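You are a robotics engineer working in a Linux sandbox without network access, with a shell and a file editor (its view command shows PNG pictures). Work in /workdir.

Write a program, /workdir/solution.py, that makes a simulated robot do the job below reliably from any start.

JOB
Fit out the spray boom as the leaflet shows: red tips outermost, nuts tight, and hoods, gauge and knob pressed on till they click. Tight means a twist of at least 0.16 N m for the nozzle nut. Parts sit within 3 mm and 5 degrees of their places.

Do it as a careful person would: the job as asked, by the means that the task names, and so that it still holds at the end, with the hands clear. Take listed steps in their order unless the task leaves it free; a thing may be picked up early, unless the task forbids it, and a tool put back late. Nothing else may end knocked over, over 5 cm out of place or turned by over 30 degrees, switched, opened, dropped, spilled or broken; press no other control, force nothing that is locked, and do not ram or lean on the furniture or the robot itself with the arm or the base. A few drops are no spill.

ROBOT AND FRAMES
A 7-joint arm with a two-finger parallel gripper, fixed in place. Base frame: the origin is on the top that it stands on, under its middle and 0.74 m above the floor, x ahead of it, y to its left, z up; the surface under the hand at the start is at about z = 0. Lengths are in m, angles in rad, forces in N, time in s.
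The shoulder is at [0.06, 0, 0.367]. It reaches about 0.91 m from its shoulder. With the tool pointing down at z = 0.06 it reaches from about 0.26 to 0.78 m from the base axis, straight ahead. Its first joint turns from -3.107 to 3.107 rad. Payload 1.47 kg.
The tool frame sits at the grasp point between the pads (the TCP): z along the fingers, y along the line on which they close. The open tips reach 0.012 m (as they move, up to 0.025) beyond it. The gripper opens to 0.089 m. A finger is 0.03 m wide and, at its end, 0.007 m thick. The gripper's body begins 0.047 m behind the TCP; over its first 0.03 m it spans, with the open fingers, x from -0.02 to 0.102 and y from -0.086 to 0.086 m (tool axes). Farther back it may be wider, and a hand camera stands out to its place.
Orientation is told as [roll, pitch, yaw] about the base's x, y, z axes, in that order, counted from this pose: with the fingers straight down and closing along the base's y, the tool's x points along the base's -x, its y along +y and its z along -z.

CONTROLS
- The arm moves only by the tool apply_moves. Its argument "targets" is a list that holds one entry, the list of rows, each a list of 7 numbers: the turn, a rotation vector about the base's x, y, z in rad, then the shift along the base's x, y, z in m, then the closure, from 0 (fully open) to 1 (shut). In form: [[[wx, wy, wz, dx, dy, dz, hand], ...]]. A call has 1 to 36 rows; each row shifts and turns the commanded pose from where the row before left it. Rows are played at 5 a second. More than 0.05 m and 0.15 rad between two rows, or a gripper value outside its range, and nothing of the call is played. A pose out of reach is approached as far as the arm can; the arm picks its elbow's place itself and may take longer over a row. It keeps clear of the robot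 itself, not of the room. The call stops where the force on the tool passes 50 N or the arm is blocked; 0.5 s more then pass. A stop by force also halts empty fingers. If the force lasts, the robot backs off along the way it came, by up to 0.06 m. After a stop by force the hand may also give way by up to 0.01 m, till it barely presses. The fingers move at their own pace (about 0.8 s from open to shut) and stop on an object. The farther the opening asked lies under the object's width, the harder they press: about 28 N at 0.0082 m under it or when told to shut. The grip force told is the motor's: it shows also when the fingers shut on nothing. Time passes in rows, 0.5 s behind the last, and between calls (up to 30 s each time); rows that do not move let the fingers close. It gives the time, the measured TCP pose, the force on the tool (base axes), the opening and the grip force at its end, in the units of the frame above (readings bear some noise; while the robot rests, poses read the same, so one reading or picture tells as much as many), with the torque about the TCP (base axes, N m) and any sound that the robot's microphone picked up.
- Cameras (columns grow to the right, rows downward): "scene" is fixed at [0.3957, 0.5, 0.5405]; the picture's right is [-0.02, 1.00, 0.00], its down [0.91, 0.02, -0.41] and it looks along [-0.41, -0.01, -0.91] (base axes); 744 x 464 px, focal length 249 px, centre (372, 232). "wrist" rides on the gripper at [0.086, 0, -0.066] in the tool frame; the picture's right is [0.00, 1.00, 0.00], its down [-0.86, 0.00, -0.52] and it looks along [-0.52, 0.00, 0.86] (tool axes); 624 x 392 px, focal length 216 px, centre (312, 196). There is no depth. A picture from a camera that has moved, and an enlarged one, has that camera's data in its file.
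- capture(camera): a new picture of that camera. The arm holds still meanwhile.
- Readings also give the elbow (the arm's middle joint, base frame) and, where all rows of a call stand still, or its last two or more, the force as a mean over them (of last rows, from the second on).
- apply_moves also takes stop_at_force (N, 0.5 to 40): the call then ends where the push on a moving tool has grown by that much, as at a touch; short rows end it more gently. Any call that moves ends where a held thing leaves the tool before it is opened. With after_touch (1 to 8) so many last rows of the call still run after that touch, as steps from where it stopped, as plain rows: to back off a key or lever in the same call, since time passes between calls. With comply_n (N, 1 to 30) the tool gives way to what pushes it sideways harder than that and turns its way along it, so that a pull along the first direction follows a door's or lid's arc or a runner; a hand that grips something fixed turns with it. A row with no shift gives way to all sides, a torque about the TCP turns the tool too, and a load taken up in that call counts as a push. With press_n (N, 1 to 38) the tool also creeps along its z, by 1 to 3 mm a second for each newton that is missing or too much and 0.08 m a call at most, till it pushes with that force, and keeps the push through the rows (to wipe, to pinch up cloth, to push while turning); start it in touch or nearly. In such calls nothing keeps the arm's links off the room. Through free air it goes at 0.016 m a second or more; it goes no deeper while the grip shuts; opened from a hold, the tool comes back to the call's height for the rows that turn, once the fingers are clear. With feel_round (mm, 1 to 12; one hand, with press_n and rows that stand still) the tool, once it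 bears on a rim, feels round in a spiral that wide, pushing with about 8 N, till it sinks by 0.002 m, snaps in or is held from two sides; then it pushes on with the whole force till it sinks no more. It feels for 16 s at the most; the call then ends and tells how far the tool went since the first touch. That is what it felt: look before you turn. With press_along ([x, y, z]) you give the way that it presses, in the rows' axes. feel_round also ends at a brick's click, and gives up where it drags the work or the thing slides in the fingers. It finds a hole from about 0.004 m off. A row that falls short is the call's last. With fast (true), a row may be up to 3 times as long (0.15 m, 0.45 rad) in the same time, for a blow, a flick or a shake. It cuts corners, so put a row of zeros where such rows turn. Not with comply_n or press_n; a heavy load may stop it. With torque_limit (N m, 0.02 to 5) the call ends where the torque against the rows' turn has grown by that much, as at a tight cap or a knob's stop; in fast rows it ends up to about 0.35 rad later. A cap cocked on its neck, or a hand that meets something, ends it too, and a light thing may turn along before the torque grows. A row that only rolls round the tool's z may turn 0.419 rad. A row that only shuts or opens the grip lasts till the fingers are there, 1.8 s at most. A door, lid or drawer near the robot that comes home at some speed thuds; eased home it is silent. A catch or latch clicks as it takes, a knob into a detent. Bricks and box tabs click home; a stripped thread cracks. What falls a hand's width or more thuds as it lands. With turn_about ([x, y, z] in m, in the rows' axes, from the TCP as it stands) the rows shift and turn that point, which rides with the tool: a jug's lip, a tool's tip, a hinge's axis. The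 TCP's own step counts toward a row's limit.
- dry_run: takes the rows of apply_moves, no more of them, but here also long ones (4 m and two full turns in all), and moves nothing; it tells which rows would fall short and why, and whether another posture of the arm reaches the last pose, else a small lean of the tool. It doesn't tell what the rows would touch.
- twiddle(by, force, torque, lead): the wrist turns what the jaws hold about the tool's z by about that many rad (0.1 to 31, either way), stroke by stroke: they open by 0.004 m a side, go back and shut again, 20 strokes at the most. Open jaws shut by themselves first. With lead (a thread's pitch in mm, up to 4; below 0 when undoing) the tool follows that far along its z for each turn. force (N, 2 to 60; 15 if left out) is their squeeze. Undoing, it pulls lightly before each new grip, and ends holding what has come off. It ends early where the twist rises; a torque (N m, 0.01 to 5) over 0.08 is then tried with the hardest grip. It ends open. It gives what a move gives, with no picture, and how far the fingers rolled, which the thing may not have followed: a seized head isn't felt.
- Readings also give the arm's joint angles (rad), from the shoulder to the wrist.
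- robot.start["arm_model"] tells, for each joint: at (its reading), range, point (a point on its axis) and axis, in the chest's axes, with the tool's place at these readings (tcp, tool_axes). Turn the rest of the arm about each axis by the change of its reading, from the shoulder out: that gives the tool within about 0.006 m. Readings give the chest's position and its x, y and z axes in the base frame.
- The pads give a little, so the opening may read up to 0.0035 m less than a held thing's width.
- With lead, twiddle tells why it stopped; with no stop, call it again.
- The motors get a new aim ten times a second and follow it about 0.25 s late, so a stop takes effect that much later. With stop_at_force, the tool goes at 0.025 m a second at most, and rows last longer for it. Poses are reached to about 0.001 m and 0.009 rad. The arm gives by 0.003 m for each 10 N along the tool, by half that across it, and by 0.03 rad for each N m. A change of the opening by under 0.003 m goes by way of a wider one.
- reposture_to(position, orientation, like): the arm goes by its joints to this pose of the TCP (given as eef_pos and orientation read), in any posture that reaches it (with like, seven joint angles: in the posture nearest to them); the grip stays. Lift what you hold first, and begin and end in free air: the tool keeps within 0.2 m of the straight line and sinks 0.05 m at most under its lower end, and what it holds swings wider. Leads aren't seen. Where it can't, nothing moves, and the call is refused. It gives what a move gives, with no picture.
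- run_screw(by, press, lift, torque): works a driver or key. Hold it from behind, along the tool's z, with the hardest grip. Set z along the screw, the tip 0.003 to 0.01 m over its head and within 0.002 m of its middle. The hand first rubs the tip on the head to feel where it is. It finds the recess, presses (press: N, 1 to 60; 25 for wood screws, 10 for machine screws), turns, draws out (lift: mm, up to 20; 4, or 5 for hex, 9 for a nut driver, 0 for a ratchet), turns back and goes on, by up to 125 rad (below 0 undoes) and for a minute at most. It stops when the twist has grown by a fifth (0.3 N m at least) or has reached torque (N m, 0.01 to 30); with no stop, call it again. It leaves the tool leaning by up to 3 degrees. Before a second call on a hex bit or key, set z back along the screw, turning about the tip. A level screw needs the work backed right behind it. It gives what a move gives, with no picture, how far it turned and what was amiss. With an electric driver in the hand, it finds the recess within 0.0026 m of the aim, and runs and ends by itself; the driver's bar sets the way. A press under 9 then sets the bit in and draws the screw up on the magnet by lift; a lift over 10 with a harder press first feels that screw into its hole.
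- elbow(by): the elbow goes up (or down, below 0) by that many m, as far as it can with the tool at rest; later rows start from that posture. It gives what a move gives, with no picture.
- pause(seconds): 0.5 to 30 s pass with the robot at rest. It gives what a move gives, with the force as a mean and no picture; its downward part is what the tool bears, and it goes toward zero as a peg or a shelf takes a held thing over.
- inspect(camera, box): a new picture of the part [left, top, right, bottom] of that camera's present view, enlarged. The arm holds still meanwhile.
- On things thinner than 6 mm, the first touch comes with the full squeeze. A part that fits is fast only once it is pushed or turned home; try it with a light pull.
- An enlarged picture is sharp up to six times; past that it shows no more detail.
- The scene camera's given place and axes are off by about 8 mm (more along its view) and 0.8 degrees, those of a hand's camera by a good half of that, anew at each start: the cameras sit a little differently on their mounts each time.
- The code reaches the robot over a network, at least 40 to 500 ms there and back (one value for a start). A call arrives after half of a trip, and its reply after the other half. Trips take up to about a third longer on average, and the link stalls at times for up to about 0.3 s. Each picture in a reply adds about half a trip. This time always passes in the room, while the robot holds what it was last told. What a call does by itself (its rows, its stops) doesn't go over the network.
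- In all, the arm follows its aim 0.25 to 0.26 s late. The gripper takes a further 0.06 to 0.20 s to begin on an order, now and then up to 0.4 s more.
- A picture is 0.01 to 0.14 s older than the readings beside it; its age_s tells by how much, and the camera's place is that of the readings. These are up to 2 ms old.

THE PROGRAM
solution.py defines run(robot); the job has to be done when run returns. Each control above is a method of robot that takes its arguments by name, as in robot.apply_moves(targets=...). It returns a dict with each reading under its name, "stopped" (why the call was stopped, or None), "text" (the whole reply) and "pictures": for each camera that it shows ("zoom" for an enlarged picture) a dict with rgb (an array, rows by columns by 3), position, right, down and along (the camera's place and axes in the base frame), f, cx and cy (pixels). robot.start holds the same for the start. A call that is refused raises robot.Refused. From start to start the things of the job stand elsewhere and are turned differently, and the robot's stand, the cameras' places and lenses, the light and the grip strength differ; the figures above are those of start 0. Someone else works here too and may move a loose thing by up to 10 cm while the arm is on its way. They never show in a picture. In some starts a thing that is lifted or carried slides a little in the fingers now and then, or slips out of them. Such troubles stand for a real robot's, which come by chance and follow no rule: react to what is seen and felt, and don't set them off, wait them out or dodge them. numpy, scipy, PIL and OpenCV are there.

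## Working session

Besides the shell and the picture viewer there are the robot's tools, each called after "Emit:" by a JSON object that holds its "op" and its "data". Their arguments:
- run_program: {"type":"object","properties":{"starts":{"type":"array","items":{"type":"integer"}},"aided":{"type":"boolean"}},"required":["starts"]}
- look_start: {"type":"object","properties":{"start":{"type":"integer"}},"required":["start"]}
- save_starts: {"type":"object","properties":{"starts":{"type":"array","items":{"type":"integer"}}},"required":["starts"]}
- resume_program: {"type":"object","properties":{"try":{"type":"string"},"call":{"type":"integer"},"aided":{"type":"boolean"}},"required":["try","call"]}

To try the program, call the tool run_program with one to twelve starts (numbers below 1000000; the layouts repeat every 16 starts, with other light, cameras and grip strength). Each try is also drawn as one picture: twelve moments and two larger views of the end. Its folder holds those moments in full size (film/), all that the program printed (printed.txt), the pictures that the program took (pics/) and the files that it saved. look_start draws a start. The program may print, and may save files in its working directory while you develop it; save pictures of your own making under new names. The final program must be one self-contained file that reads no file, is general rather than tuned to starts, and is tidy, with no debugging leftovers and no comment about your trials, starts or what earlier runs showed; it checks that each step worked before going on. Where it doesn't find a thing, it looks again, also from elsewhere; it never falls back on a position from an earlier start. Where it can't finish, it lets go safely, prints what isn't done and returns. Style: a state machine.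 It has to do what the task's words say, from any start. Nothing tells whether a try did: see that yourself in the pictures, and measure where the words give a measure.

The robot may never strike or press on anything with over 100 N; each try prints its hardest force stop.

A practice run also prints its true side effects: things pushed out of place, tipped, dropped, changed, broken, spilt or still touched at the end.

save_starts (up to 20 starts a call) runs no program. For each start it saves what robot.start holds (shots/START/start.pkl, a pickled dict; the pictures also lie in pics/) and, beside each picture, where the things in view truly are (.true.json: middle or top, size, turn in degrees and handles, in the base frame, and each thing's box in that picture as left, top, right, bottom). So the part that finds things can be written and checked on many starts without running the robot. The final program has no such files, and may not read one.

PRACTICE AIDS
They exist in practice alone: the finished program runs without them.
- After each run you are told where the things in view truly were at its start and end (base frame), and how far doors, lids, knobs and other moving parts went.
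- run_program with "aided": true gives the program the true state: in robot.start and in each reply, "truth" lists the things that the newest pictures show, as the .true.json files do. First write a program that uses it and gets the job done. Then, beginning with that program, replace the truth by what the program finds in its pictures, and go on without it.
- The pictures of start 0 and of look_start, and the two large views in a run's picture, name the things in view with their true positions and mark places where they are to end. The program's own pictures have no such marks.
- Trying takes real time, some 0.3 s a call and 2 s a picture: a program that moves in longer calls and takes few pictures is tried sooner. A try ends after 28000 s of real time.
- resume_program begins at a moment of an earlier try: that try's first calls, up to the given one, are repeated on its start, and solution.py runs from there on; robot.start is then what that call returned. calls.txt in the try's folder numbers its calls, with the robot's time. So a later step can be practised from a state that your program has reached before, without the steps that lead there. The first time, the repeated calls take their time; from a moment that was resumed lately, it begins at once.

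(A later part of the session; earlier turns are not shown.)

```bash
cd /workdir && wc -l src/*.py && cat src/j_job.py
```

```text
  107 src/a_head.py
  237 src/b_world.py
  209 src/c_arm.py
  165 src/d_eye.py
  111 src/e_find.py
  138 src/f_fit.py
  135 src/g_move.py
  176 src/h_scout.py
  238 src/i_plan.py
  394 src/j_job.py
 1910 total


# ---------------------------------------------------------------- the job

NOZZLE_SEATS = [f"nozzle {n}" for n in (1, 2, 3, 4)]
LEAFLET = {STRAINER: NOZZLE_SEATS, RED_TIP: NOZZLE_SEATS[::3], BLUE_TIP: NOZZLE_SEATS[1:3], NUT: NOZZLE_SEATS,
           HOOD: NOZZLE_SEATS, GAUGE: ["tee"], KNOB: ["tap"]}
STEPS = [(kind, seat) for kind, seats in LEAFLET.items() for seat in seats]
ATTEMPTS_PER_STEP = 14
SQUEEZE = 0.008         # how far under a part's width the fingers are asked to close
LIGHT_TOUCH, FIRM_TOUCH, SNAP_FORCE = 4, 8, 25
NUT_TORQUE, NUT_PITCH = 0.25, 2
NUDGES = [0.55 * MM * np.sqrt(n) * level(2.4 * n) for n in range(16)]   # a widening spiral


class Job:
    """The state machine: each state is a method that gives the next one."""

    def __init__(self, robot):
        self.scene = robot.start["pictures"]["scene"]
        self.bench = Bench()
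        self.arm = Arm(robot)
        self.eye = Eye(robot, self.arm)
        self.pilot = Pilot(self.arm, self.eye, self.bench, Kinematics(robot.start))
        self.scout = Scout(self.eye, self.pilot, self.bench)
        self.planner = Planner(self.pilot)
        self.troubles = (Unable, robot.Refused)
        self.done = set()
        self.attempts = 0       # since the last step was done
        self.searches = self.inspections = 0
        self.kind = self.part = self.goal = self.hold = self.stance = None
        self.last_seen = None   # where a part went missing

    def run(self):
        state = self.locate
        while state:
            DEBUG("==", state.__name__)
            try:
                state = state()
            except self.troubles as trouble:
                DEBUG("TROUBLE", repr(trouble), self.arm.pose.p, self.arm.gap)
                print(f"{state.__name__}: {trouble}")
                self.attempts += 1
                state = None if state == self.finish else self.recover
            if state and self.attempts > 2 * ATTEMPTS_PER_STEP:
                state = self.finish
        missing = [f"{kind.name} on {seat}" for kind, seat in STEPS if (kind, seat) not in self.done]
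        print("Not done: " + ", ".join(missing) if missing else "The boom is fitted out.")

    def open_seats(self, kind):
        return [seat for seat in LEAFLET[kind] if (kind, seat) not in self.done]

    def seated(self, kind, seat, foot):
        return Part(kind, self.bench.seat(seat, foot + kind.height / 2), seat=seat)

    def hover(self, stance):
        """Go to above a stance, and make sure that the way down is in reach."""
        self.stance, pose = stance, stance.pose.shifted(sum(stance.way))
        self.pilot.travel(self.pilot.route_to(pose, stance.joints, self.hold.part if self.arm.holding else None))
        if not self.arm.can_follow(stance.pose):
            raise Unable("the place is out of reach")

    def descend(self, short=0.0):
        """Go gently down to the stance, or to so much above it; tells whether something was touched on the way."""
        pose, way = self.stance.pose, self.stance.way
        poses = [pose.shifted(shift) for shift in (*way[:-1], short * UP)]
        return any(self.arm.line(pose, step=0.004, touch=LIGHT_TOUCH) for pose in poses)

    def rise(self):
        for shift in self.stance.way if self.stance else [HOVER * UP]:
            self.arm.line(self.arm.aim.shifted(shift), step=0.01)

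    # ---- getting to know the bench

    def locate(self):
        """Find the boom, and calibrate the hand camera on the rack beside it."""
        self.arm.line(self.arm.aim.shifted(max(0, 0.34 - self.arm.aim.p[2]) * UP), step=0.03)
        if not self.scout.find_boom(self.scene):
            raise Unable("the boom is not to be seen")
        for place, along, roll in (((-0.115, 0.1), 0.1, 2.4), ((-0.03, 0.16), 0.08, 0.8),
                                   ((-0.115, 0.05), 0.12, -0.8), ((-0.1, 0.14), 0.06, -2.4)):
            self.scout.views += self.scout.look_from([*place, 0.24], [-0.115, along, 0], roll)
        if self.scout.calibrate() < 3:
            raise Unable("the rack is not to be seen")
        self.scout.table = table_colour(self.scout.views, self.bench)
        return self.survey

    def survey(self):
        """Find the leaflet and the loose parts, and measure the seats."""
        bench, scout = self.bench, self.scout
        views = scout.look_from([0.06, 0.15, 0.36], [0.1, 0.15, 0]) + scout.look_from([0.06, -0.1, 0.36], [0.1, -0.15, 0])
        bench.leaflet = find_leaflet(views, bench) if views else None
        scout.views += views
        self.last_seen = bench.boom.out([-0.1, 0, 0])
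        scout.search(self.last_seen, lambda covered: covered > 0.25 and all(len(bench.loose(k)) >= k.count for k in KINDS),
                     seen_already=list(scout.views))
        scout.calibrate()
        for seat in SEATS:
            scout.measure_seat(seat, scout.from_two_sides(bench.stack(seat)[0]))
        DEBUG_KEEP("map", bench, self.eye.mount_error, scout.table)
        return self.choose

    # ---- getting a part

    def choose(self):
        """Take the leaflet's next step."""
        DEBUG_STATE(self)
        self.kind = next((kind for kind in LEAFLET if self.open_seats(kind)), None)
        self.attempts += 1
        self.hold, self.stance, self.arm.sounds = None, None, ""
        if self.attempts > ATTEMPTS_PER_STEP:
            return self.finish
        if self.kind is None:
            return self.inspect
        DEBUG("STEP", self.kind.name, self.open_seats(self.kind), self.attempts)
        for seat in self.open_seats(self.kind):
            self.part = self.bench.stack(seat)[-1]
            if self.part.kind is self.kind:
                return self.examine_seat
        return self.examine if self.all_there() else self.search

    def all_there(self):
        return len(self.bench.loose(self.kind)) >= len(self.open_seats(self.kind))

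    def search(self):
        """Look for a missing part, from another height each time."""
        self.searches += 1
        self.scout.search(self.last_seen, lambda _: self.all_there(), (0.21, 0.28)[self.searches % 2])
        if not self.bench.loose(self.kind):
            self.attempts += 4
        return self.examine

    def examine(self):
        """Measure the step's parts, take the most awkward one while most seats are open, and measure its neighbours."""
        def measure_all(parts):
            for part in parts:
                if not part.measured and part in self.bench.parts and not self.scout.study(part):
                    self.forget(part)

        measure_all(self.bench.loose(self.kind))
        self.part = part = min((part for part in self.bench.loose(self.kind) if part.measured), default=None,
                               key=lambda part: 2 * part.failures - part.tilt)
        if part:
            measure_all([other for other in self.bench.loose()
                         if np.linalg.norm(other.middle - part.middle) < other.kind.span + part.kind.span + 0.025])
        return self.plan if part in self.bench.parts and part.measured else self.choose

    def forget(self, part):
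        DEBUG_PRINT("forget", part.kind.name, part.middle.round(3))
        self.last_seen = part.middle
        if part in self.bench.parts:
            self.bench.parts.remove(part)

    def plans(self, part):
        """The part's way to a seat; else a way to open table that leads on; else one for what is in the way; else any."""
        planner, kind = self.planner, part.kind
        seats = sorted((self.seated(kind, seat, max(kind.home, kind.rim - 0.012)) for seat in self.open_seats(kind)),
                       key=lambda goal: np.linalg.norm(goal.middle - part.middle))
        yield from planner.plans(part, seats)
        rests = list(planner.resting_places(part))
        aside = list(planner.plans(part, rests))
        yield from (plan for plan in aside if planner.leads_on(plan, seats))
        for other in planner.in_the_way(part, seats if aside else seats + rests[::4]):
            if other.measured or self.scout.study(other):
                yield from planner.plans(other, planner.resting_places(other))
        yield from aside
        yield from planner.plans(part, [rest for rest in rests if rest.tilt < 0.01], rough=True)

    def plan(self):
        plan = next(self.plans(self.part), None)
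        if plan is None:
            self.part.failures, self.part.measured = self.part.failures + 1, False
            raise Unable("no way to grip the part")
        self.part, self.goal, self.hold, self.stance = plan.part, plan.goal, plan.hold, plan.pick
        DEBUG_PLAN(self)
        return self.approach

    def approach(self):
        """Go to above the part, and see that it and the things round it are still where they were."""
        part, stance, planned = self.part, self.stance, self.part.middle
        self.arm.grip(stance.opening)
        self.hover(stance)
        part.measured = self.scout.confirm(part, STANDING if part.tilt < 0.01 else freedom(1, 0.2, 0.02))
        self.scout.take_stock(self.eye.look())
        stance.pose = stance.pose.shifted(part.middle - planned)
        if not part.measured or self.planner.spare_room(stance.pose, stance.opening, [part]) < -0.15:
            DEBUG_PRINT("changed", part.kind.name, part.measured)
            return self.choose
        return self.pick

    def pick(self):
        """Close the fingers on the part and lift it."""
        arm, part, stance, hold = self.arm, self.part, self.stance, self.hold
        if self.descend() and np.linalg.norm(arm.pose.p - stance.pose.p) > 2 * MM:
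            raise Unable("something is under the fingers")
        arm.settle(stance.pose, 0.7 * MM)
        DEBUG("pick miss", (arm.pose.p - stance.pose.p) * 1000)
        arm.grip(hold.width - hold.slack - SQUEEZE)
        DEBUG("gap", arm.gap, hold.width, (arm.pose.p - stance.pose.p) * 1000)
        if not -0.0035 - hold.slack < arm.gap - hold.width < 0.0015:
            raise Unable("the part is not between the fingers")
        hold.part = Part(part.kind, arm.pose.into(part.middle) * [1, 0, 1], hold.part.axis)
        self.bench.parts.remove(part)
        arm.holding = hold.width - hold.slack
        self.rise()
        return self.carry

    # ---- fitting it

    def carry(self):
        """Take the part to above its goal."""
        stance = self.planner.stance(self.goal, self.hold.squared())
        if stance is None:
            raise Unable("no room for the hand")
        self.hover(stance)
        return self.align if self.goal.seat else self.set_down

    def align(self):
        """See whether the part has slid in the fingers and where the seat is, and bring them in line."""
        arm, bench, goal = self.arm, self.bench, self.goal
        held, top = self.hold.part.out_of(arm.pose), bench.stack(goal.seat)[-1]
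        view = self.eye.look_at((held.middle + top.middle) / 2, held.kind.span + 0.028)
        DEBUG_HELD(self, held)
        fit, score = measure([Edges(view, bench, [])], [held], 0.006, freedom(2.5, 2.5, 0.04))
        DEBUG_KEEP("held", fit, [Edges(view, self.bench, [])], score, held)
        DEBUG("in hand", (fit.at(0) - held.at(0)) @ arm.pose.R * 1000, score, DEBUG_TRUTH(fit))
        if score > FAIR_FIT:
            slide = (fit.at(0) - held.at(0)) @ arm.pose.R * [1, 0, 1]
            belief = slide @ slide / (slide @ slide + (3.5 * held.kind.roughness) ** 2)
            self.hold.part = self.hold.part.shifted(belief * slide)
        bench.parts.append(held)
        self.scout.measure_seat(goal.seat, [Edges(view, bench, [top])])
        bench.parts.remove(held)
        goal.middle = bench.seat(goal.seat, goal.middle[2])
        axes = self.stance.pose.R
        self.stance.pose = Pose(goal.middle - axes @ self.hold.squared().part.middle, axes)
        return self.insert

    def insert(self):
        """Lower the part into its seat; where it catches on the rim, try again a little aside."""
        arm, kind, foot = self.arm, self.kind, self.hold.part.at(0)

        def lower(pose, height, step, force):
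            """Take the part's foot toward a height; gives the height that it gets to."""
            arm.line(pose.shifted((height - pose.out(foot)[2]) * UP), step=step, touch=force)
            DEBUG("foot", height, arm.pose.out(foot)[2], (arm.pose.p - self.stance.pose.p)[:2] * 1000, arm.reply["force"])
            return arm.pose.out(foot)[2]

        lower(self.stance.pose, max(thing.top for thing in self.bench.stack(self.goal.seat)) + 0.007, 0.004, LIGHT_TOUCH)
        for nudge in NUDGES:
            pose = self.stance.pose.shifted(nudge)
            lower(pose, kind.rim + 0.003, 0.002, kind.touch)
            if lower(pose, kind.rim - 0.0035, 0.0006, kind.touch) > kind.rim - 0.0014:
                continue
            beyond, force = (0.008, SNAP_FORCE) if kind.fitting == "snap" else (0.002, LIGHT_TOUCH)
            if lower(pose, kind.home - beyond, 0.0015, force) < (kind.rim + kind.home) / 2 or kind.fitting == "screw":
                DEBUG_NUDGE(kind, nudge)
                return self.release
        raise Unable("the part does not go in")

    def set_down(self):
        self.descend(short=0.008)
        self.arm.line(self.stance.pose.shifted(-0.006 * UP), step=0.0008, touch=2)
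        return self.release

    def release(self):
        part = self.part
        part.become(self.hold.part.out_of(self.arm.pose), measured=False)
        part.seat = self.goal.seat
        self.bench.parts.append(part)
        self.hold = None
        self.arm.let_go(self.stance.opening)
        self.rise()
        return self.check if part.seat else self.choose

    def sits_square(self):
        offset = self.part.at(0) - self.bench.seat(self.part.seat, self.kind.rim)
        DEBUG("judge", offset * 1000, np.degrees(self.part.tilt))
        return np.linalg.norm(offset[:2]) < 0.004 and offset[2] < 0.002 and self.part.tilt < 0.17

    def check(self):
        """A quick look whether the part has stayed on its seat."""
        home = self.seated(self.kind, self.part.seat, self.kind.home)
        there = self.scout.confirm(self.part, freedom(0.7, 2, 0.02), [home])
        return self.fasten if there and self.sits_square() else self.examine_seat

    def examine_seat(self):
        """A close look at the seat. A part that is only perched on it counts as loose again."""
        if not self.scout.study_on_seat(self.part):
            self.forget(self.part)
        elif self.sits_square():
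            return self.fasten
        DEBUG_PRINT("not seated", self.kind.name)
        self.part.seat = None
        return self.choose

    def fasten(self):
        part, kind = self.part, self.kind
        part.become(self.seated(kind, part.seat, np.clip(part.at(0)[2], kind.home, kind.rim - 0.002)))
        return self.tighten if kind.fitting == "screw" else self.accept if "snap" in self.arm.sounds else self.press

    def stand_over(self, height, gap):
        """Go to above the seated part, to bring the finger ends to this height on it. The hand leans only if it must."""
        for lean in np.radians([0, 2, -2, 4, -4, 7, -7]):
            axis = slanted(lean)
            held = Part(self.kind, finger_reach(gap) * UP + (self.kind.height / 2 - height) * axis, axis)
            if stance := self.planner.stance(self.part, Hold(held, gap)):
                self.hover(stance)
                return stance
        raise Unable("no room for the hand")

    def tighten(self):
        arm = self.arm
        stance = self.stand_over(0.006, self.kind.bands[0, 2])
        arm.grip(stance.opening)
        if self.descend():
            raise Unable("something is under the fingers")
        arm.settle(stance.pose, 0.6 * MM)
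        tight = any(arm.screw(26, NUT_TORQUE, NUT_PITCH) for _ in range(3))
        self.rise()
        if not tight:
            raise Unable("the nut does not get tight")
        return self.press

    def press(self):
        """Press the part home with the finger ends, and feel how high it then stands."""
        arm, kind = self.arm, self.kind
        gap = 0.002 if kind.fitting == "push" else kind.bands[0, 2] - 0.0095
        pose = self.stand_over(kind.height + 0.012, gap).pose
        arm.grip(gap)
        home = kind.home + kind.height + finger_reach(gap)
        if not self.descend():
            arm.line(pose.shifted((home - 0.011 - pose.p[2]) * UP), step=0.0015,
                     touch=SNAP_FORCE if kind.fitting == "snap" else FIRM_TOUCH)
        proud = arm.pose.p[2] - home
        DEBUG("proud", proud * 1000, arm.reply["force"])
        self.rise()
        if abs(proud) > 0.0022:
            raise Unable("the part is not at its height")
        return self.accept

    def accept(self):
        self.part.become(self.seated(self.kind, self.part.seat, self.kind.home))
        self.done.add((self.kind, self.part.seat))
        self.attempts = 0
        return self.choose

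    # ---- trouble, and the end

    def recover(self):
        """Get clear after trouble. A part that is still held is put on open table."""
        arm = self.arm
        if self.stance:
            self.planner.failed.append(self.stance.pose)
        if not arm.holding and self.hold:
            if self.part in self.bench.parts:
                self.part.failures, self.part.measured = self.part.failures + 1, False
            else:
                self.last_seen = arm.pose.p
                if self.goal.seat and np.linalg.norm((arm.pose.p - self.goal.middle)[:2]) < 0.04:
                    self.bench.parts.append(self.goal)
            self.hold = None
            arm.let_go(max(arm.gap, self.stance.opening))
        if arm.pose.p[2] < 0.17:
            self.rise()
        if not arm.holding:
            return self.choose if self.last_seen is not None else self.locate
        self.hold.askew = 0
        rests = self.planner.resting_places(self.hold.part.out_of(arm.pose))
        self.goal = next((rest for rest in rests if self.planner.stance(rest, self.hold)), self.goal)
        return self.carry

    def inspect(self):
        """A last look at every seat."""
        for seat in SEATS:
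            top = self.bench.stack(seat)[-1]
            if self.pilot.watch(top, 0.21, (0.5, 0.3)) and not self.scout.confirm(top, STANDING):
                self.done.discard((top.kind, seat))
        self.inspections += 1
        return self.finish if len(self.done) == len(STEPS) or self.inspections > 2 else self.choose

    def finish(self):
        """Put down what may still be held, and take the hand away."""
        arm = self.arm
        if arm.holding:
            arm.line(arm.aim.shifted(-arm.aim.p[2] * UP), step=0.004, touch=LIGHT_TOUCH)
            arm.let_go(arm.holding + 0.01)
        arm.line(arm.aim.shifted(max(0, 0.22 - arm.aim.p[2]) * UP))
        return None


def run(robot):
    robot = DEBUG_ROBOT(robot)
    Job(robot).run()
```

```bash
cd /workdir && cat src/h_scout.py src/f_fit.py
```

```text
# ---------------------------------------------------------------- looking round

GOOD_FIT = 0.66
FAIR_FIT = 0.48
RESTING = freedom(3, 0.01, 1e-4)    # on a level surface
ANYHOW = freedom(3, 2, 0.15)
ALL_TILTS = np.radians(np.arange(0, 181, 20))


class Scout:
    """Moves the camera about and keeps the knowledge of the bench up to date."""

    def __init__(self, eye, pilot, bench):
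        self.eye, self.pilot, self.bench = eye, pilot, bench
        self.views = []
        self.table = None

    def look_from(self, place, target, roll=None):
        """A list with the picture from a place given in the boom's frame; empty if it is out of reach."""
        boom = self.bench.boom
        return [self.eye.look()] if self.pilot.point_camera(boom.out(place), boom.out(target), roll) else []

    def overviews(self, scene):
        yield View(scene, camera_of(scene))
        for bearing in (0, 0.9, -0.9, 1.8, -1.8):
            if self.pilot.point_camera(0.42 * level(bearing) + 0.46 * UP, 0.36 * level(bearing)):
                yield self.eye.look()

    def find_boom(self, scene):
        """Guess the cradle's place from an overview, and confirm it from straight above."""
        for overview in self.overviews(scene):
            guess, _ = find_cradle(overview, (0.1, 0), 0.6, np.radians(np.arange(0, 360, 5)), 0.008)
            self.bench.place_boom(guess)
            for view in self.look_from([-0.02, 0.04, 0.4], [-0.02, 0.04, 0]):
                frame, clearness = find_cradle(view, guess.p, 0.07, guess.yaw + np.radians(np.arange(-6, 7)), 0.003)
                DEBUG("cradle", frame.p, frame.yaw, clearness)
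                if clearness > 0.6:
                    self.bench.place_boom(frame)
                    self.views = [view]
                    return True
            self.bench.boom, self.bench.parts = None, []
        return False

    def calibrate(self):
        """Fit the camera's mount to all views so far; gives the number of views that agree."""
        self.eye.mount_error, frame, agreeing = calibrate(self.views, self.bench.boom, self.eye.mount_error)
        self.bench.place_boom(frame)
        return agreeing

    def plainly_shown(self, view, points, without=()):
        """Which points a picture shows steeply from above, with nothing in front of them."""
        return (view.shows(points, 20) & (unit(view.camera.p - points)[:, 2] > 0.75) & ~view.behind_hand(points, 8 * MM)
                & ~self.bench.hides(view.camera.p, points, without))

    def take_stock(self, view):
        """Bring the list of loose parts up to date with a picture."""
        unmatched = self.bench.loose()
        for seen in find_parts(view, self.bench, self.table):
            sight = unit(seen.middle - view.camera.p)
            misses = {known: np.linalg.norm(np.cross(known.middle - seen.middle, sight))
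                      for known in self.bench.loose() if known.kind.colour == seen.kind.colour}
            known = min(misses, key=misses.get, default=None)
            if known is None or misses[known] > max(known.kind.span, seen.kind.span) + 5 * MM:
                self.bench.parts.append(seen)
                continue
            unmatched = [part for part in unmatched if part is not known]
            plain = self.plainly_shown(view, seen.skin() + 2 * MM * UP, [known]).mean() > 0.9
            if (plain or seen.kind.span > known.kind.span) and (not known.measured or misses[known] > 0.6 * known.kind.span):
                known.become(seen, measured=False)
        for part in unmatched:
            if self.plainly_shown(view, part.skin() + 2 * MM * UP, [part]).all() and not part.measured:
                self.bench.parts.remove(part)

    def search(self, near, enough, height=0.33, seen_already=()):
        """Look over the table, outward from a place, till enough(distance of the nearest unseen spot) holds."""
        bench = self.bench
        cells = bench.boom.out(table_grid((0, 0), 0.68, 0.02, 0.02).reshape(-1, 3))
        cells = cells[bench.on_table(cells) & (bench.distance(cells, bench.loose()) > 0.006)
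                      & (np.linalg.norm(cells, axis=1) < 0.9) & (unit(cells)[:, 0] > -0.5)]
        for view in seen_already:
            self.take_stock(view)
            cells = cells[~self.plainly_shown(view, cells, bench.loose())]
        while len(cells) and not enough(np.linalg.norm(cells - near, axis=1).min()):
            first = cells[np.linalg.norm(cells - near, axis=1).argmin()]
            around = cells[np.linalg.norm(cells - first, axis=1) < 0.45 * height]
            target = around[np.linalg.norm(around - around.mean(0), axis=1).argmin()]
            if self.pilot.watch(Part(RED_TIP, target), height, (0, 0.35, 0.6)):
                view = self.eye.look()
                self.take_stock(view)
                self.views.append(view)
                cells = cells[~self.plainly_shown(view, cells, bench.loose())]
            cells = cells[np.linalg.norm(cells - target, axis=1) > 0.05]
            DEBUG("search", bench.boom.into(target), len(cells), [len(bench.loose(k)) for k in KINDS])

    def edges_of(self, part):
        return Edges(self.eye.look_at(part.middle, part.kind.span + 0.015), self.bench, part)

    def from_two_sides(self, part, first=()):
        """Close pictures of a part from above and from aside; the first may be there already."""
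        edges = list(first)
        for slants in ((0, 0.3, 0.55), (0.6, 0.8, 0.4))[len(edges):]:
            if self.pilot.watch(part, 0.21, slants, [e.view.camera.p for e in edges]):
                edges.append(self.edges_of(part))
        if not edges:
            raise Unable("no place to look from")
        return edges

    def best_fit(self, edges, *search):
        """The best fitting guess and its score, which is lowered where the part's colour is missing."""
        fit, score = measure(edges, *search)
        coloured = [colour_mask(e.view, fit.kind.colour, self.table)[paint(e.view, fit, fit.kind.coats) > 0] for e in edges]
        score *= min(1, 4 * max((pixels.mean() for pixels in coloured if len(pixels)), default=1))
        DEBUG("fit", getattr(fit.kind, "name", "post"), len(edges), fit.middle, score, DEBUG_TRUTH(fit))
        DEBUG_KEEP("fit", fit, edges, score)
        return fit, score

    def likeliest(self, edges, searches):
        """Go through searches till one fits well. A later one has more ways to fit by chance, so it has to fit better."""
        found = []
        for search in searches:
            found.append(self.best_fit(edges, *search))
            if found[-1][1] > GOOD_FIT:
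                break
        return found[np.argmax([score - 0.035 * rank for rank, (_, score) in enumerate(found)])]

    def loose_searches(self, part):
        """A loose part stands, lies or leans; or else it is the other kind of that colour."""
        floor = self.bench.highest_floor(part)
        for kind in sorted((kind for kind in KINDS if kind.colour == part.kind.colour), key=lambda kind: kind is not part.kind):
            for tilts in ([0, np.pi], kind.tilts):
                yield resting_guesses(kind, part.middle, tilts), RESTING, 0.014, (0, PLANK_TOP) if floor else (0,)
            yield resting_guesses(kind, part.middle, ALL_TILTS), ANYHOW, 0.014, np.arange(0, floor + 0.003, 0.002), 8

    def seat_searches(self, part):
        """A part on its seat is in line with it, or perched."""
        kind, place = part.kind, self.bench.seat(part.seat)
        lifts = np.arange(kind.home, 0.083, 0.0015)
        yield resting_guesses(kind, place, [0]), freedom(1, 3, 0.01), 0.002, lifts
        yield resting_guesses(kind, place, ALL_TILTS[:4]), ANYHOW, 0.008, lifts, 8

    def study(self, part):
        """Measure how a loose part stands or lies; tells whether it is there."""
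        if not self.pilot.watch(part, 0.21, (0, 0.3, 0.55, 0.8)):
            raise Unable("no place to look from")
        self.take_stock(self.eye.look())
        if part not in self.bench.parts:
            return False
        fit, score = self.likeliest(self.from_two_sides(part, [self.edges_of(part)]), self.loose_searches(part))
        if score > FAIR_FIT:
            part.become(fit, measured=fit.kind is part.kind)
        return score > FAIR_FIT

    def study_on_seat(self, part):
        """Measure how a part sits or is perched on its seat; tells whether it is there."""
        fit, score = self.likeliest(self.from_two_sides(part), self.seat_searches(part))
        if score > FAIR_FIT:
            part.become(fit)
        return score > FAIR_FIT

    def confirm(self, part, leeway, lifts=(0,)):
        """Measure a part anew from where the camera is; tells whether it is as thought."""
        fit, score = self.best_fit([self.edges_of(part)], [part], leeway, 0.002, lifts)
        if score > FAIR_FIT:
            part.become(fit)
        return score > FAIR_FIT

    def measure_seat(self, seat):
        """Correct a seat's place by the uppermost thing on it."""
        top = self.bench.stack(seat)[-1]
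        fit, score = self.best_fit(self.from_two_sides(top), [top], RESTING, 0.002)
        DEBUG("seat", seat, (fit.middle - top.middle) * 1000)
        if score > FAIR_FIT:
            self.bench.shift_seat(seat, fit.middle - top.middle)
        return score > FAIR_FIT


# ---------------------------------------------------------------- measuring a part by its edges

# What a part has more of than its background, as weights on the logarithms of red, green and blue.
TINTS = {"red": (1.3, -1.3, 0), "blue": (-1, 0, 1), "green": (-1.5, 1.5, 0), "yellow": (0, 1.2, -1.2), "white": (0, 0.3, 1.5)}


def outline(part, eye):
    """Points on those edges of a part that face the eye, and the edges' directions there."""
    kind, foot, axis = part.kind, part.at(0), part.axis
    rise = (eye - foot) @ axis
    aside = eye - foot - rise * axis + 1e-9
    first = unit(aside)
    second = np.cross(axis, first)
    step = kind.span / 12
    points, directions = [], []
    for height, radius in kind.rims:
        angles = np.linspace(0, 2 * np.pi, max(24, int(2 * np.pi * radius / step)), endpoint=False)[:, None]
        points.append(foot + height * axis + radius * (np.cos(angles) * first + np.sin(angles) * second))
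        directions.append(np.cos(angles) * second - np.sin(angles) * first)
    for z0, r0, z1, r1 in kind.sections:
        slope = (r1 - r0) / (z1 - z0)
        cosine = (r0 + slope * (rise - z0)) / np.linalg.norm(aside)
        for side in (-1, 1) if abs(cosine) < 0.9 else ():
            radial = cosine * first + side * np.sqrt(1 - cosine ** 2) * second
            heights = np.arange(0.8 * step, z1 - z0 - step / 2, step)[:, None]
            points.append(foot + z0 * axis + r0 * radial + heights * (axis + slope * radial))
            directions.append(np.tile(unit(axis + slope * radial), (len(heights), 1)))
    points, directions = np.vstack(points), np.vstack(directions)
    sunk = (part.distance(points) < -0.05 * MM) * (kind.height - (points - foot) @ axis)
    surface = points + np.outer(sunk * (sunk < MM), axis)
    sight = surface[:, None] + unit(eye - points)[:, None] * np.geomspace(0.6 * MM, 2 * kind.span, 18)[:, None]
    clear = part.distance(sight.reshape(-1, 3)).reshape(len(points), -1).min(1) > -0.03 * MM
    return points[clear], directions[clear]


class Edges:
    """The edges in a close picture of a part: those of any kind, and those where its colour begins."""

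    def __init__(self, view, bench, part):
        self.view, self.bench, self.without = view, bench, [part]
        image = np.log(cv2.GaussianBlur(view.rgb.astype(np.float32), (0, 0), 1.1) + 25)
        self.tint = np.float32(TINTS[part.kind.colour])
        self.slopes = x, y = [cv2.Sobel(image, cv2.CV_32F, n, 1 - n, scale=1 / 8) for n in (1, 0)]
        grain = np.stack([(x * x - y * y).sum(2), 2 * (x * y).sum(2)], 2) / ((x * x + y * y).sum(2) + 0.03 ** 2)[..., None]
        tint = np.stack([x @ self.tint, y @ self.tint], 2)
        size = np.linalg.norm(tint, axis=2, keepdims=True)
        grain = np.dstack([grain, tint * size / (size ** 2 + 0.03 ** 2)])
        self.grain = cv2.GaussianBlur(grain, (0, 0), 3) - 0.7 * cv2.GaussianBlur(grain, (0, 0), 9)

    def outline(self, part):
        """The outline's points, the normals in space and in the picture, and how the tone changes along these."""
        view = self.view
        points, directions = outline(part, view.camera.p)
        normals = unit(np.cross(directions, points - view.camera.p) + 1e-12)
        sides = points + np.array([-1, 1])[:, None, None] * 2 * part.kind.roughness * normals
        pixels, tones = view.pixels(sides), view.sample(paint(view, part, part.kind.coats), sides)
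        flat, change = unit(pixels[1] - pixels[0] + 1e-9), np.sign(np.round(tones[1] - tones[0]))
        white_on_white = (tones.min(0) > 0.5) & (part.kind.colour == "white")
        return [values[~white_on_white] for values in (points, normals, flat, change)]

    def sweep(self, part, shifts):
        """How well the part's outline lies on edges, for each of many shifts."""
        points, _, flat, change = self.outline(part)
        moves = self.view.pixels(part.middle + shifts) - self.view.pixels(part.middle)
        _, distinct, same_as = np.unique(np.round(moves / 3) @ [1, 1000], return_index=True, return_inverse=True)
        places = self.view.pixels(points).astype(np.float32) + moves[distinct].astype(np.float32)[:, None]
        grain = cv2.remap(self.grain, places, None, cv2.INTER_NEAREST).reshape(len(distinct), -1)
        x, y = flat.T
        pattern = np.stack([x * x - y * y, 2 * x * y, 2 * change * x, 2 * change * y], 1)
        return (grain @ pattern.astype(np.float32).ravel())[same_as] / len(points)

    def match(self, part, reach):
        """For each point of the outline: its normal, the way to the nearest edge, that edge's worth, and whether it shows."""
        view = self.view
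        points, normals, flat, change = self.outline(part)
        lifted = points + 4 * MM * unit(view.camera.p - points)
        shown = view.shows(points) & ~view.behind_hand(points, 0) & ~self.bench.hides(view.camera.p, lifted, self.without)
        offsets = np.linspace(-2.5 * reach, 2.5 * reach, 41)
        x, y = (view.sample(slope, points[:, None] + offsets[:, None] * normals[:, None]) for slope in self.slopes)
        nx, ny = flat.T[:, :, None, None]
        over, along = x * nx + y * ny, x * ny - y * nx
        steepness = np.linalg.norm(over, axis=2) + 1e-9
        right_way = np.clip(3 * change[:, None] * (over @ self.tint) / steepness, 0, 1) + (change[:, None] == 0)
        strength = right_way * np.maximum(steepness - 1.5 * np.linalg.norm(along, axis=2), 0)
        peak = (strength[:, 1:-1] >= strength[:, :-2]) & (strength[:, 1:-1] > strength[:, 2:])
        worth = (strength ** 2 / (strength ** 2 + 0.022 ** 2) * np.exp(-0.5 * (offsets / reach) ** 2))[:, 1:-1] * peak
        return points, normals, offsets[1 + worth.argmax(1)], worth.max(1) * shown, shown


def refine(edges, guess, freedom):
    """Move a guessed part onto the edges of the pictures. Gives the part and its score, from 0 to 1.

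    The rows of freedom are the shifts and turns (m, rad) by which the guess may well be wrong.
    """
    part, amounts = guess, np.zeros(len(freedom))
    for reach in guess.kind.roughness + guess.kind.span * np.array([0.08, 0.06, 0.04, 0.02, 0.01, 0, 0, 0]):
        points, normals, offsets, worth, shown = map(np.concatenate, zip(*(e.match(part, reach) for e in edges)))
        slopes = np.hstack([normals, np.cross(points - part.middle, normals)]) @ freedom.T
        weighted = slopes.T * worth ** 2 / (5 * reach) ** 2
        amounts += np.linalg.solve(weighted @ slopes + np.eye(len(freedom)), weighted @ offsets - amounts)
        shift, spin = (amounts @ freedom).reshape(2, 3)
        part = Part(guess.kind, guess.middle + shift, Rot.from_rotvec(spin).apply(guess.axis))
    return part, worth.mean() / max(shown.mean(), 0.5)


def freedom(sideways, upward, tilt):
    return np.diag([sideways * MM, sideways * MM, upward * MM, tilt, tilt, 0.15])


def measure(edges, guesses, leeway, spread, lifts=(0,), keep=3):
    """Slide each guess sideways by up to the spread and up by the lifts, refine the most likely ones, and give the best."""
    ranked = []
    for guess, layers in product(guesses, np.array_split(lifts, 1 + int(np.ptp(lifts) / 0.011))):
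        guess = guess.shifted(layers.mean() * UP)
        shifts = np.vstack([table_grid((0, 0), spread, guess.kind.span / 15, z).reshape(-1, 3) for z in layers - layers.mean()])
        scores = sum(e.sweep(guess, shifts) for e in edges)
        ranked.append((scores.max(), guess.shifted(shifts[scores.argmax()])))
    ranked.sort(key=lambda entry: -entry[0])
    return max((refine(edges, guess, leeway) for _, guess in ranked[:keep]), key=lambda fit: fit[1])


def fit_in_hand(edges, held):
    """Measure a held part, which can slide and turn only in the plane of the pads. Small slides are the likelier."""
    axes = edges.view.tool.R
    leeway = np.diag([1.2 * MM, 0.5 * MM, 1.2 * MM, 0.01, 0.04, 0.01]) @ np.kron(np.eye(2), axes.T)
    over_picture = unit(np.cross(axes[:, 1], held.middle - edges.view.camera.p))
    fits = [refine([edges], held.shifted(slide * MM * over_picture), leeway) for slide in (0, -2, 2, -4, 4)]
    return max(fits, key=lambda fit: fit[1] - 15 * np.linalg.norm(fit[0].at(0) - held.at(0)))


def resting_guesses(kind, place, tilts):
    """The ways in which a part of this kind may lie on the table at a place."""
    for tilt in tilts:
        middle = np.array([*place[:2], kind.resting_height(tilt)])
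        for bearing in np.linspace(0, 2 * np.pi, max(1, round(26 * np.sin(tilt))), endpoint=False):
            yield Part(kind, middle, np.cos(tilt) * UP + np.sin(tilt) * level(bearing))
```

```bash
cd /workdir && cat src/a_head.py src/b_world.py
```

```text
"""Fit out the spray boom: strainers, tips, nuts, hoods, gauge and knob, in the leaflet's order.

The hand camera is calibrated on the holes of the parts rack, the bench is surveyed, and each part
then runs through a state machine: choose, examine, pick, carry, fit, check.
"""
from dataclasses import dataclass, field, replace
from functools import cache, partial
from heapq import heappop, heappush
from itertools import compress, islice, product

import cv2
import numpy as np
from scipy.optimize import least_squares
from scipy.spatial.transform import Rotation as Rot

MM = 0.001
UP = np.array([0.0, 0.0, 1.0])
TOOL_DOWN = np.diag([-1.0, 1.0, -1.0])


# ---------------------------------------------------------------- geometry

def unit(v):
    return v / np.linalg.norm(v, axis=-1, keepdims=True)


def wrap(angle):
    return (angle + np.pi) % (2 * np.pi) - np.pi


def level(bearing):
    return np.array([np.cos(bearing), np.sin(bearing), 0.0])


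def turn(axis, angle):
    return Rot.from_rotvec(np.asarray(axis, float) * angle).as_matrix()


def angle_between(a, b):
    return np.arccos(np.clip(a @ b, -1, 1))


def across(axis):
    """Two unit vectors square to the axis and to each other; the first is level."""
    first = np.cross(UP, axis)
    first = unit(first) if np.linalg.norm(first) > 1e-6 else np.array([1.0, 0.0, 0.0])
    return first, np.cross(axis, first)


def tool_axes(orientation):
    return Rot.from_euler("xyz", orientation).as_matrix() @ TOOL_DOWN


@dataclass
class Pose:
    """A frame: its origin and its axes as columns."""
    p: np.ndarray
    R: np.ndarray

    @staticmethod
    def on_table(x, y, yaw):
        return Pose(np.array([x, y, 0.0]), turn(UP, yaw))

    @property
    def yaw(self):
        return np.arctan2(self.R[1, 0], self.R[0, 0])

    def out(self, points):
        return np.asarray(points) @ self.R.T + self.p

    def into(self, points):
        return (np.asarray(points) - self.p) @ self.R

    def shifted(self, by):
        return Pose(self.p + by, self.R)


def boxes(*rows):
    """Boxes from rows of x0, x1, y0, y1, z0, z1 in mm, as an array [box, low or high, axis]."""
    return np.sort(np.array(rows, float).reshape(-1, 3, 2), axis=2).transpose(0, 2, 1) * MM


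def box_corners(box):
    return np.array([[x, y, z] for x in box[:, 0] for y in box[:, 1] for z in box[:, 2]])


def box_distance(points, solid):
    """Signed distance of each point from the nearest of the boxes."""
    gap = np.maximum(solid[:, 0] - points[:, None], points[:, None] - solid[:, 1])
    return (np.linalg.norm(np.maximum(gap, 0), axis=2) + np.minimum(gap.max(2), 0)).min(1)


def boxes_hide(eye, points, solid, margin):
    """For each point, whether its line to the eye passes through one of the boxes."""
    slowness = 1 / (points - eye + 1e-12)
    hidden = np.zeros(len(points), bool)
    for low, high in solid:
        first, second = (low - margin - eye) * slowness, (high + margin - eye) * slowness
        hidden |= np.minimum(first, second).max(1).clip(min=0) < np.maximum(first, second).min(1).clip(max=1)
    return hidden


def box_skin(box, pitch):
    """Points on the faces of a box."""
    ticks = [np.linspace(a, b, int(np.ceil((b - a) / pitch)) + 1) for a, b in box.T]
    grid = np.stack(np.meshgrid(*ticks), -1).reshape(-1, 3)
    return grid[(np.isclose(grid, box[0]) | np.isclose(grid, box[1])).any(1)]


# ---------------------------------------------------------------- the things of the job

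class Shape:
    """A round thing, given in mm. Heights run along its axis from its foot.

    sections: cone sections, each as foot height, foot radius, top height, top radius
    rims: circles that show as edges, each as height, radius
    coats: cone sections with their tones: 1 for the thing's colour, -1 for dark, 0 for anything
    roughness: how far its true edges may lie from these
    """
    colour = "white"

    def __init__(self, sections, rims, coats=None, roughness=0.3):
        self.sections, self.rims, self.roughness = np.array(sections) * MM, np.array(rims) * MM, roughness * MM
        coats = dict.fromkeys(sections, 1) if coats is None else coats
        self.coats = [(np.reshape(section, (2, 2)) * MM, tone) for section, tone in coats.items()]
        self.rings = self.sections.reshape(-1, 2)
        self.height, self.radius = self.rings.max(0)
        self.span = np.hypot(self.height / 2, self.radius)

    def resting_height(self, tilt):
        """Height of its middle over a flat surface that it touches."""
        along, radius = self.rings.T
        return np.max(radius * abs(np.sin(tilt)) - (along - self.height / 2) * np.cos(tilt))


class Kind(Shape):
    """A kind of part, fitted by "push", "screw" or "snap".

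    bands: where it can be gripped, each as two heights and the diameter; only the first serves for fitting
    rim, home: its foot's height over the table when it catches on its seat's rim, and when it is fitted
    tilts: the tilts in degrees at which it lies on a flat surface
    touch: the push in N that it may need to find its way over the rim
    """

    def __init__(self, name, colour, count, fitting, bands, rim, home, tilts, touch=2.5, **shape):
        super().__init__(**shape)
        self.name, self.colour, self.count, self.fitting, self.tilts = name, colour, count, fitting, np.radians(tilts)
        self.bands, self.rim, self.home, self.touch = np.array(bands) * MM, rim * MM, home * MM, touch


TIP = dict(bands=[(7.7, 16.8, 12)], rim=72, home=66.7, tilts=[104],
           sections=[(0, 3, 5.4, 3.2), (5.4, 8, 7.4, 8), (7.4, 6, 16.8, 6), (16.8, 6, 20, 4.15)],
           rims=[(0, 3), (5.4, 8), (7.4, 8), (20, 4.15), (20, 1.8)])
RED_TIP = Kind("red tip", "red", 2, "push", **TIP)
BLUE_TIP = Kind("blue tip", "blue", 2, "push", **TIP)
STRAINER = Kind("strainer", "white", 4, "push", bands=[(20.2, 25, 16), (1, 18, 11.2)], rim=67, home=47, tilts=[84],
                sections=[(0, 4.9, 0.5, 5.6), (0.5, 5.6, 20.4, 5.6), (20.4, 8.25, 24.3, 8.25), (24.3, 8.25, 25, 7)],
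                rims=[(0.5, 5.6), (3, 5.6), (20.4, 8.25), (24.3, 8.25), (24.05, 3.6)],
                coats={(0.3, 5.6, 3, 5.6): 1, (3, 5.6, 20.4, 5.6): 0, (20.4, 8.2, 24.5, 8.2): 1, (24, 3.6, 24, 3.6): -1})
NUT = Kind("nut", "yellow", 4, "screw", bands=[(2, 20, 28)], rim=67, home=57.5, tilts=[90], roughness=0.45,
           sections=[(0, 13.1, 0.5, 13.8), (0.5, 13.8, 19.8, 13.8), (19.8, 13.8, 21, 12)],
           rims=[(0, 10.4), (0.5, 13.8), (19.8, 13.8), (20.3, 6.25)])
HOOD = Kind("hood", "green", 4, "snap", bands=[(40, 49.7, 56), (0, 12, 38)], rim=51, home=43,
            tilts=[77], roughness=0.45,
            sections=[(0, 18.8, 12, 19), (12, 19, 40, 27.9), (40, 27.9, 49.7, 27.9)],
            rims=[(0, 15.8), (0, 18.8), (49.7, 27.9), (49.7, 25.6)])
GAUGE = Kind("gauge", "white", 1, "snap", bands=[(20, 35, 41.6)], rim=56.5, home=46,
             tilts=[49, 90], touch=4, roughness=0.45,
             sections=[(0, 4.6, 10, 4.6), (10, 7.5, 18.9, 7.5), (18.9, 20.6, 36, 21)],
             rims=[(0, 4.6), (18.9, 20.6), (35.7, 21), (36.1, 18.7), (36.1, 1.3)],
             coats={(0, 4.6, 10, 4.6): -1, (10, 7.5, 18.9, 7.5): -1, (18.9, 20.6, 34, 21): -1, (34, 21, 36, 21): 0})
KNOB = Kind("knob", "red", 1, "snap", bands=[(12, 20, 36.5), (0, 12, 17)], rim=64.5, home=55,
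            tilts=[47, 90], touch=7, roughness=0.7,
            sections=[(0, 8.5, 12, 8.5), (12, 18.2, 20, 18.2)],
            rims=[(0, 4.6), (0, 8.5), (12, 18.2), (20, 18.2), (20.6, 3.9)])
KINDS = (STRAINER, RED_TIP, BLUE_TIP, NUT, HOOD, GAUGE, KNOB)

# The posts that take the parts; their feet are at the same height.
POST_FOOT = 0.041
SPIGOT = Shape([(0, 15.55, 10, 15.55), (10, 9.9, 24, 9.9), (24, 9.9, 26, 9)], [(26, 9), (26, 6.8), (8, 15.6)], {})
SOCKET = Shape([(0, 9.4, 15.4, 9.4)], [(15.2, 9.4), (14.9, 4.9)], {})
SPINDLE = Shape([(0, 9, 13.7, 9), (13.7, 4, 23, 3.8)], [(22.5, 3.85), (13.7, 4), (13.7, 9)], {})

# The boom's frame: origin on the table under the tee, x along the branch, y along the pipe.
NOZZLES = (-210, -70, 70, 210)
SEATS = {**{f"nozzle {n + 1}": (SPIGOT, 0, y) for n, y in enumerate(NOZZLES)},
         "tee": (SOCKET, 0, 0), "tap": (SPINDLE, 80, 0)}
RACK_HOLES = np.array([[-115, 52 * n, 12.7] for n in range(-4, 5)]) * MM
RACK_BORES = np.array([7.8] * 4 + [10.3] + [12.3] * 4) * MM
PLANK_TOP = 0.012
PLANKS = boxes((-133, -97, -235, 235, 0, 12), (-36, 36, -260, 260, 0, 12), (36, 160, -30, 30, 0, 12),
               *[(36, 80, 225 * s, 260 * s, 0, 12) for s in (-1, 1)])
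STOPS = boxes((-31, -17, -14, 14, 12, 30), (145, 160, -20, 20, 12, 34),
              *[(-28, 70, 240 * s, 255 * s, 12, 45) for s in (-1, 1)],
              *[(17 * r, 31 * r, 192 * s, 228 * s, 12, 30) for r in (-1, 1) for s in (-1, 1)])
PIPE = boxes((-10, 10, -240, 240, 12, 37), *[(-18, 18, y - 18, y + 18, 12, 41) for y in NOZZLES])
BRASS = boxes((-15, 15, -15, 15, 12, 44), (15, 145, -8, 8, 12, 36), (62, 98, -14, 14, 12, 42))
WOOD, METAL = np.concatenate([PLANKS, STOPS]), np.concatenate([PIPE, BRASS])
TABLE = boxes((-435, 440, -690, 690, -100, 100))
BACK_WALL = boxes((450, 600, -900, 900, 0, 1200))
LEAFLET_ZONE = boxes((160, 400, -400, 400, 0, 140), (230, 400, -400, 400, 0, 270))

# The leaflet's frame: origin at the middle of its lower edge, x backward, y along that edge.
LEAFLET_LEAN = np.radians(25)
LEAFLET_SHEET = boxes((0, 60, -214, 214, 0, 294))
LEAFLET_PROP = boxes((60, 190, -214, 214, 0, 130), (120, 190, -214, 214, 0, 250))

# The robot's own stand, in the base frame: plate, pedestal, mast and the arm's foot.
STAND = boxes((-150, 137, -128, 217, 69, 101),
              *[(-x, x, -y, y, 0, 70) for x, y in ((107, 40), (98, 72), (72, 98), (40, 107))],
              (-145, -70, 130, 205, 100, 1200), (-5, 125, -65, 65, 100, 115), (8, 112, -52, 52, 100, 300))


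@dataclass(eq=False)
class Part:
    kind: Shape
    middle: np.ndarray
    axis: np.ndarray = field(default_factory=UP.copy)
    seat: str = None        # where it has been fitted
    measured: bool = False  # whether its pose comes from close pictures
    failures: int = 0

    def become(self, other, measured=True):
        self.kind, self.middle, self.axis, self.measured = other.kind, other.middle, other.axis, measured

    def out_of(self, frame):
        return Part(self.kind, frame.out(self.middle), frame.R @ self.axis)

    @property
    def tilt(self):
        return angle_between(self.axis, UP)

    @property
    def top(self):
        return self.at(self.kind.height)[2]

    def shifted(self, by):
        return Part(self.kind, self.middle + by, self.axis)

    def at(self, height):
        return self.middle + (height - self.kind.height / 2) * self.axis

    def distance(self, points):
        return round_distance(points, self.at(0), self.axis, self.kind.sections)

    def skin(self):
        return ring_points(self.at(0), self.axis, self.kind.rings).reshape(-1, 3)


def ring_points(foot, axis, rings, count=16):
    """Points on circles round an axis, as [circle, point, xyz]."""
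    angles = np.linspace(0, 2 * np.pi, count, endpoint=False)[:, None]
    first, second = across(axis)
    circle = np.cos(angles) * first + np.sin(angles) * second
    return foot + rings[:, :1, None] * axis + rings[:, 1:, None] * circle


def round_distance(points, foot, axis, sections):
    """Signed distance of each point from a stack of cone sections."""
    height = ((points - foot) @ axis)[:, None]
    out = np.linalg.norm(points - foot - height * axis, axis=1, keepdims=True)
    z0, r0, z1, r1 = sections.T
    radial = out - (r0 + (r1 - r0) * np.clip((height - z0) / (z1 - z0), 0, 1))
    axial = np.maximum(z0 - height, height - z1)
    return (np.hypot(np.maximum(radial, 0), np.maximum(axial, 0)) + np.minimum(np.maximum(radial, axial), 0)).min(1)


class Bench:
    """What is known to stand on the table."""

    def __init__(self):
        self.boom = None
        self.leaflet = None
        self.parts = []

    def place_boom(self, frame):
        self.boom = frame
        self.parts = self.loose() + [Part(post, frame.out([x * MM, y * MM, POST_FOOT + post.height / 2]), seat=name)
                                     for name, (post, x, y) in SEATS.items()]

    def stack(self, seat):
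        """A seat's post and the parts on it, in the order of their fitting."""
        return [p for p in self.parts if p.seat == seat]

    def seat(self, name, height=0.0):
        return np.array([*self.stack(name)[0].middle[:2], height])

    def shift_seat(self, name, by):
        for part in self.stack(name):
            part.middle = part.middle + by * [1, 1, 0]

    def loose(self, kind=None):
        return [p for p in self.parts if p.seat is None and kind in (None, p.kind)]

    def sheet(self):
        return Pose(self.leaflet.p, self.leaflet.R @ turn([0, 1, 0], LEAFLET_LEAN))

    def blocks(self, wood=True):
        """The angular things, as pairs of a frame and boxes in it."""
        blocks = [(Pose(np.zeros(3), np.eye(3)), STAND)]
        if self.boom:
            blocks.append((self.boom, np.concatenate([METAL, BACK_WALL] + [WOOD] * wood)))
            blocks += ([(self.sheet(), LEAFLET_SHEET), (self.leaflet, LEAFLET_PROP)] if self.leaflet
                       else [(self.boom, LEAFLET_ZONE)])
        return blocks

    def distance(self, points, without=(), horizon=0.06):
        """Distance of each point from the nearest thing on the table, up to the horizon."""
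        nearest = np.full(len(points), horizon)
        for frame, solid in self.blocks():
            inside = frame.into(points)
            near = solid[((solid[:, 0] < inside.max(0) + horizon) & (solid[:, 1] > inside.min(0) - horizon)).all(1)]
            if len(near):
                nearest = np.minimum(nearest, box_distance(inside, near))
        low, high = points.min(0), points.max(0)
        for part in self.parts:
            if part not in without and np.maximum(low - part.middle, part.middle - high).max() < horizon + part.kind.span:
                nearest = np.minimum(nearest, part.distance(points))
        return nearest

    def hides(self, eye, points, without=(), margin=0.0, wood=True):
        """For each point, whether something stands between it and the eye."""
        hidden = np.zeros(len(points), bool)
        for frame, solid in self.blocks(wood):
            hidden |= boxes_hide(frame.into(eye), frame.into(points), solid, margin)
        rays, lengths = unit(points - eye), np.linalg.norm(points - eye, axis=1)
        for part in self.parts:
            abreast = rays @ (part.middle - eye)
            near = ~hidden & (np.sum((part.middle - eye) ** 2) - abreast ** 2 < (part.kind.span + margin) ** 2)
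            if near.any() and part not in without:
                reach = np.minimum(abreast[near] + np.linspace(-1, 1, 13)[:, None] * part.kind.span, lengths[near])
                sight = eye + rays[near] * reach[..., None]
                hidden[near] = part.distance(sight.reshape(-1, 3)).reshape(reach.shape).min(0) < margin
        return hidden

    def on_table(self, points):
        return box_distance(self.boom.into(points), TABLE) < 0

    def highest_floor(self, part):
        """The greatest height at which a loose part may be borne where it is."""
        heights = np.arange(0.0, 0.051, 0.006)
        column = self.boom.into(part.middle * [1, 1, 0] + np.outer(heights - 5 * MM, UP))
        widened = np.concatenate([WOOD, METAL]) + np.outer([-1, 1], [1, 1, 0]) * (part.kind.span + 0.01)
        return heights[box_distance(column, widened) < 0].max(initial=0)
```

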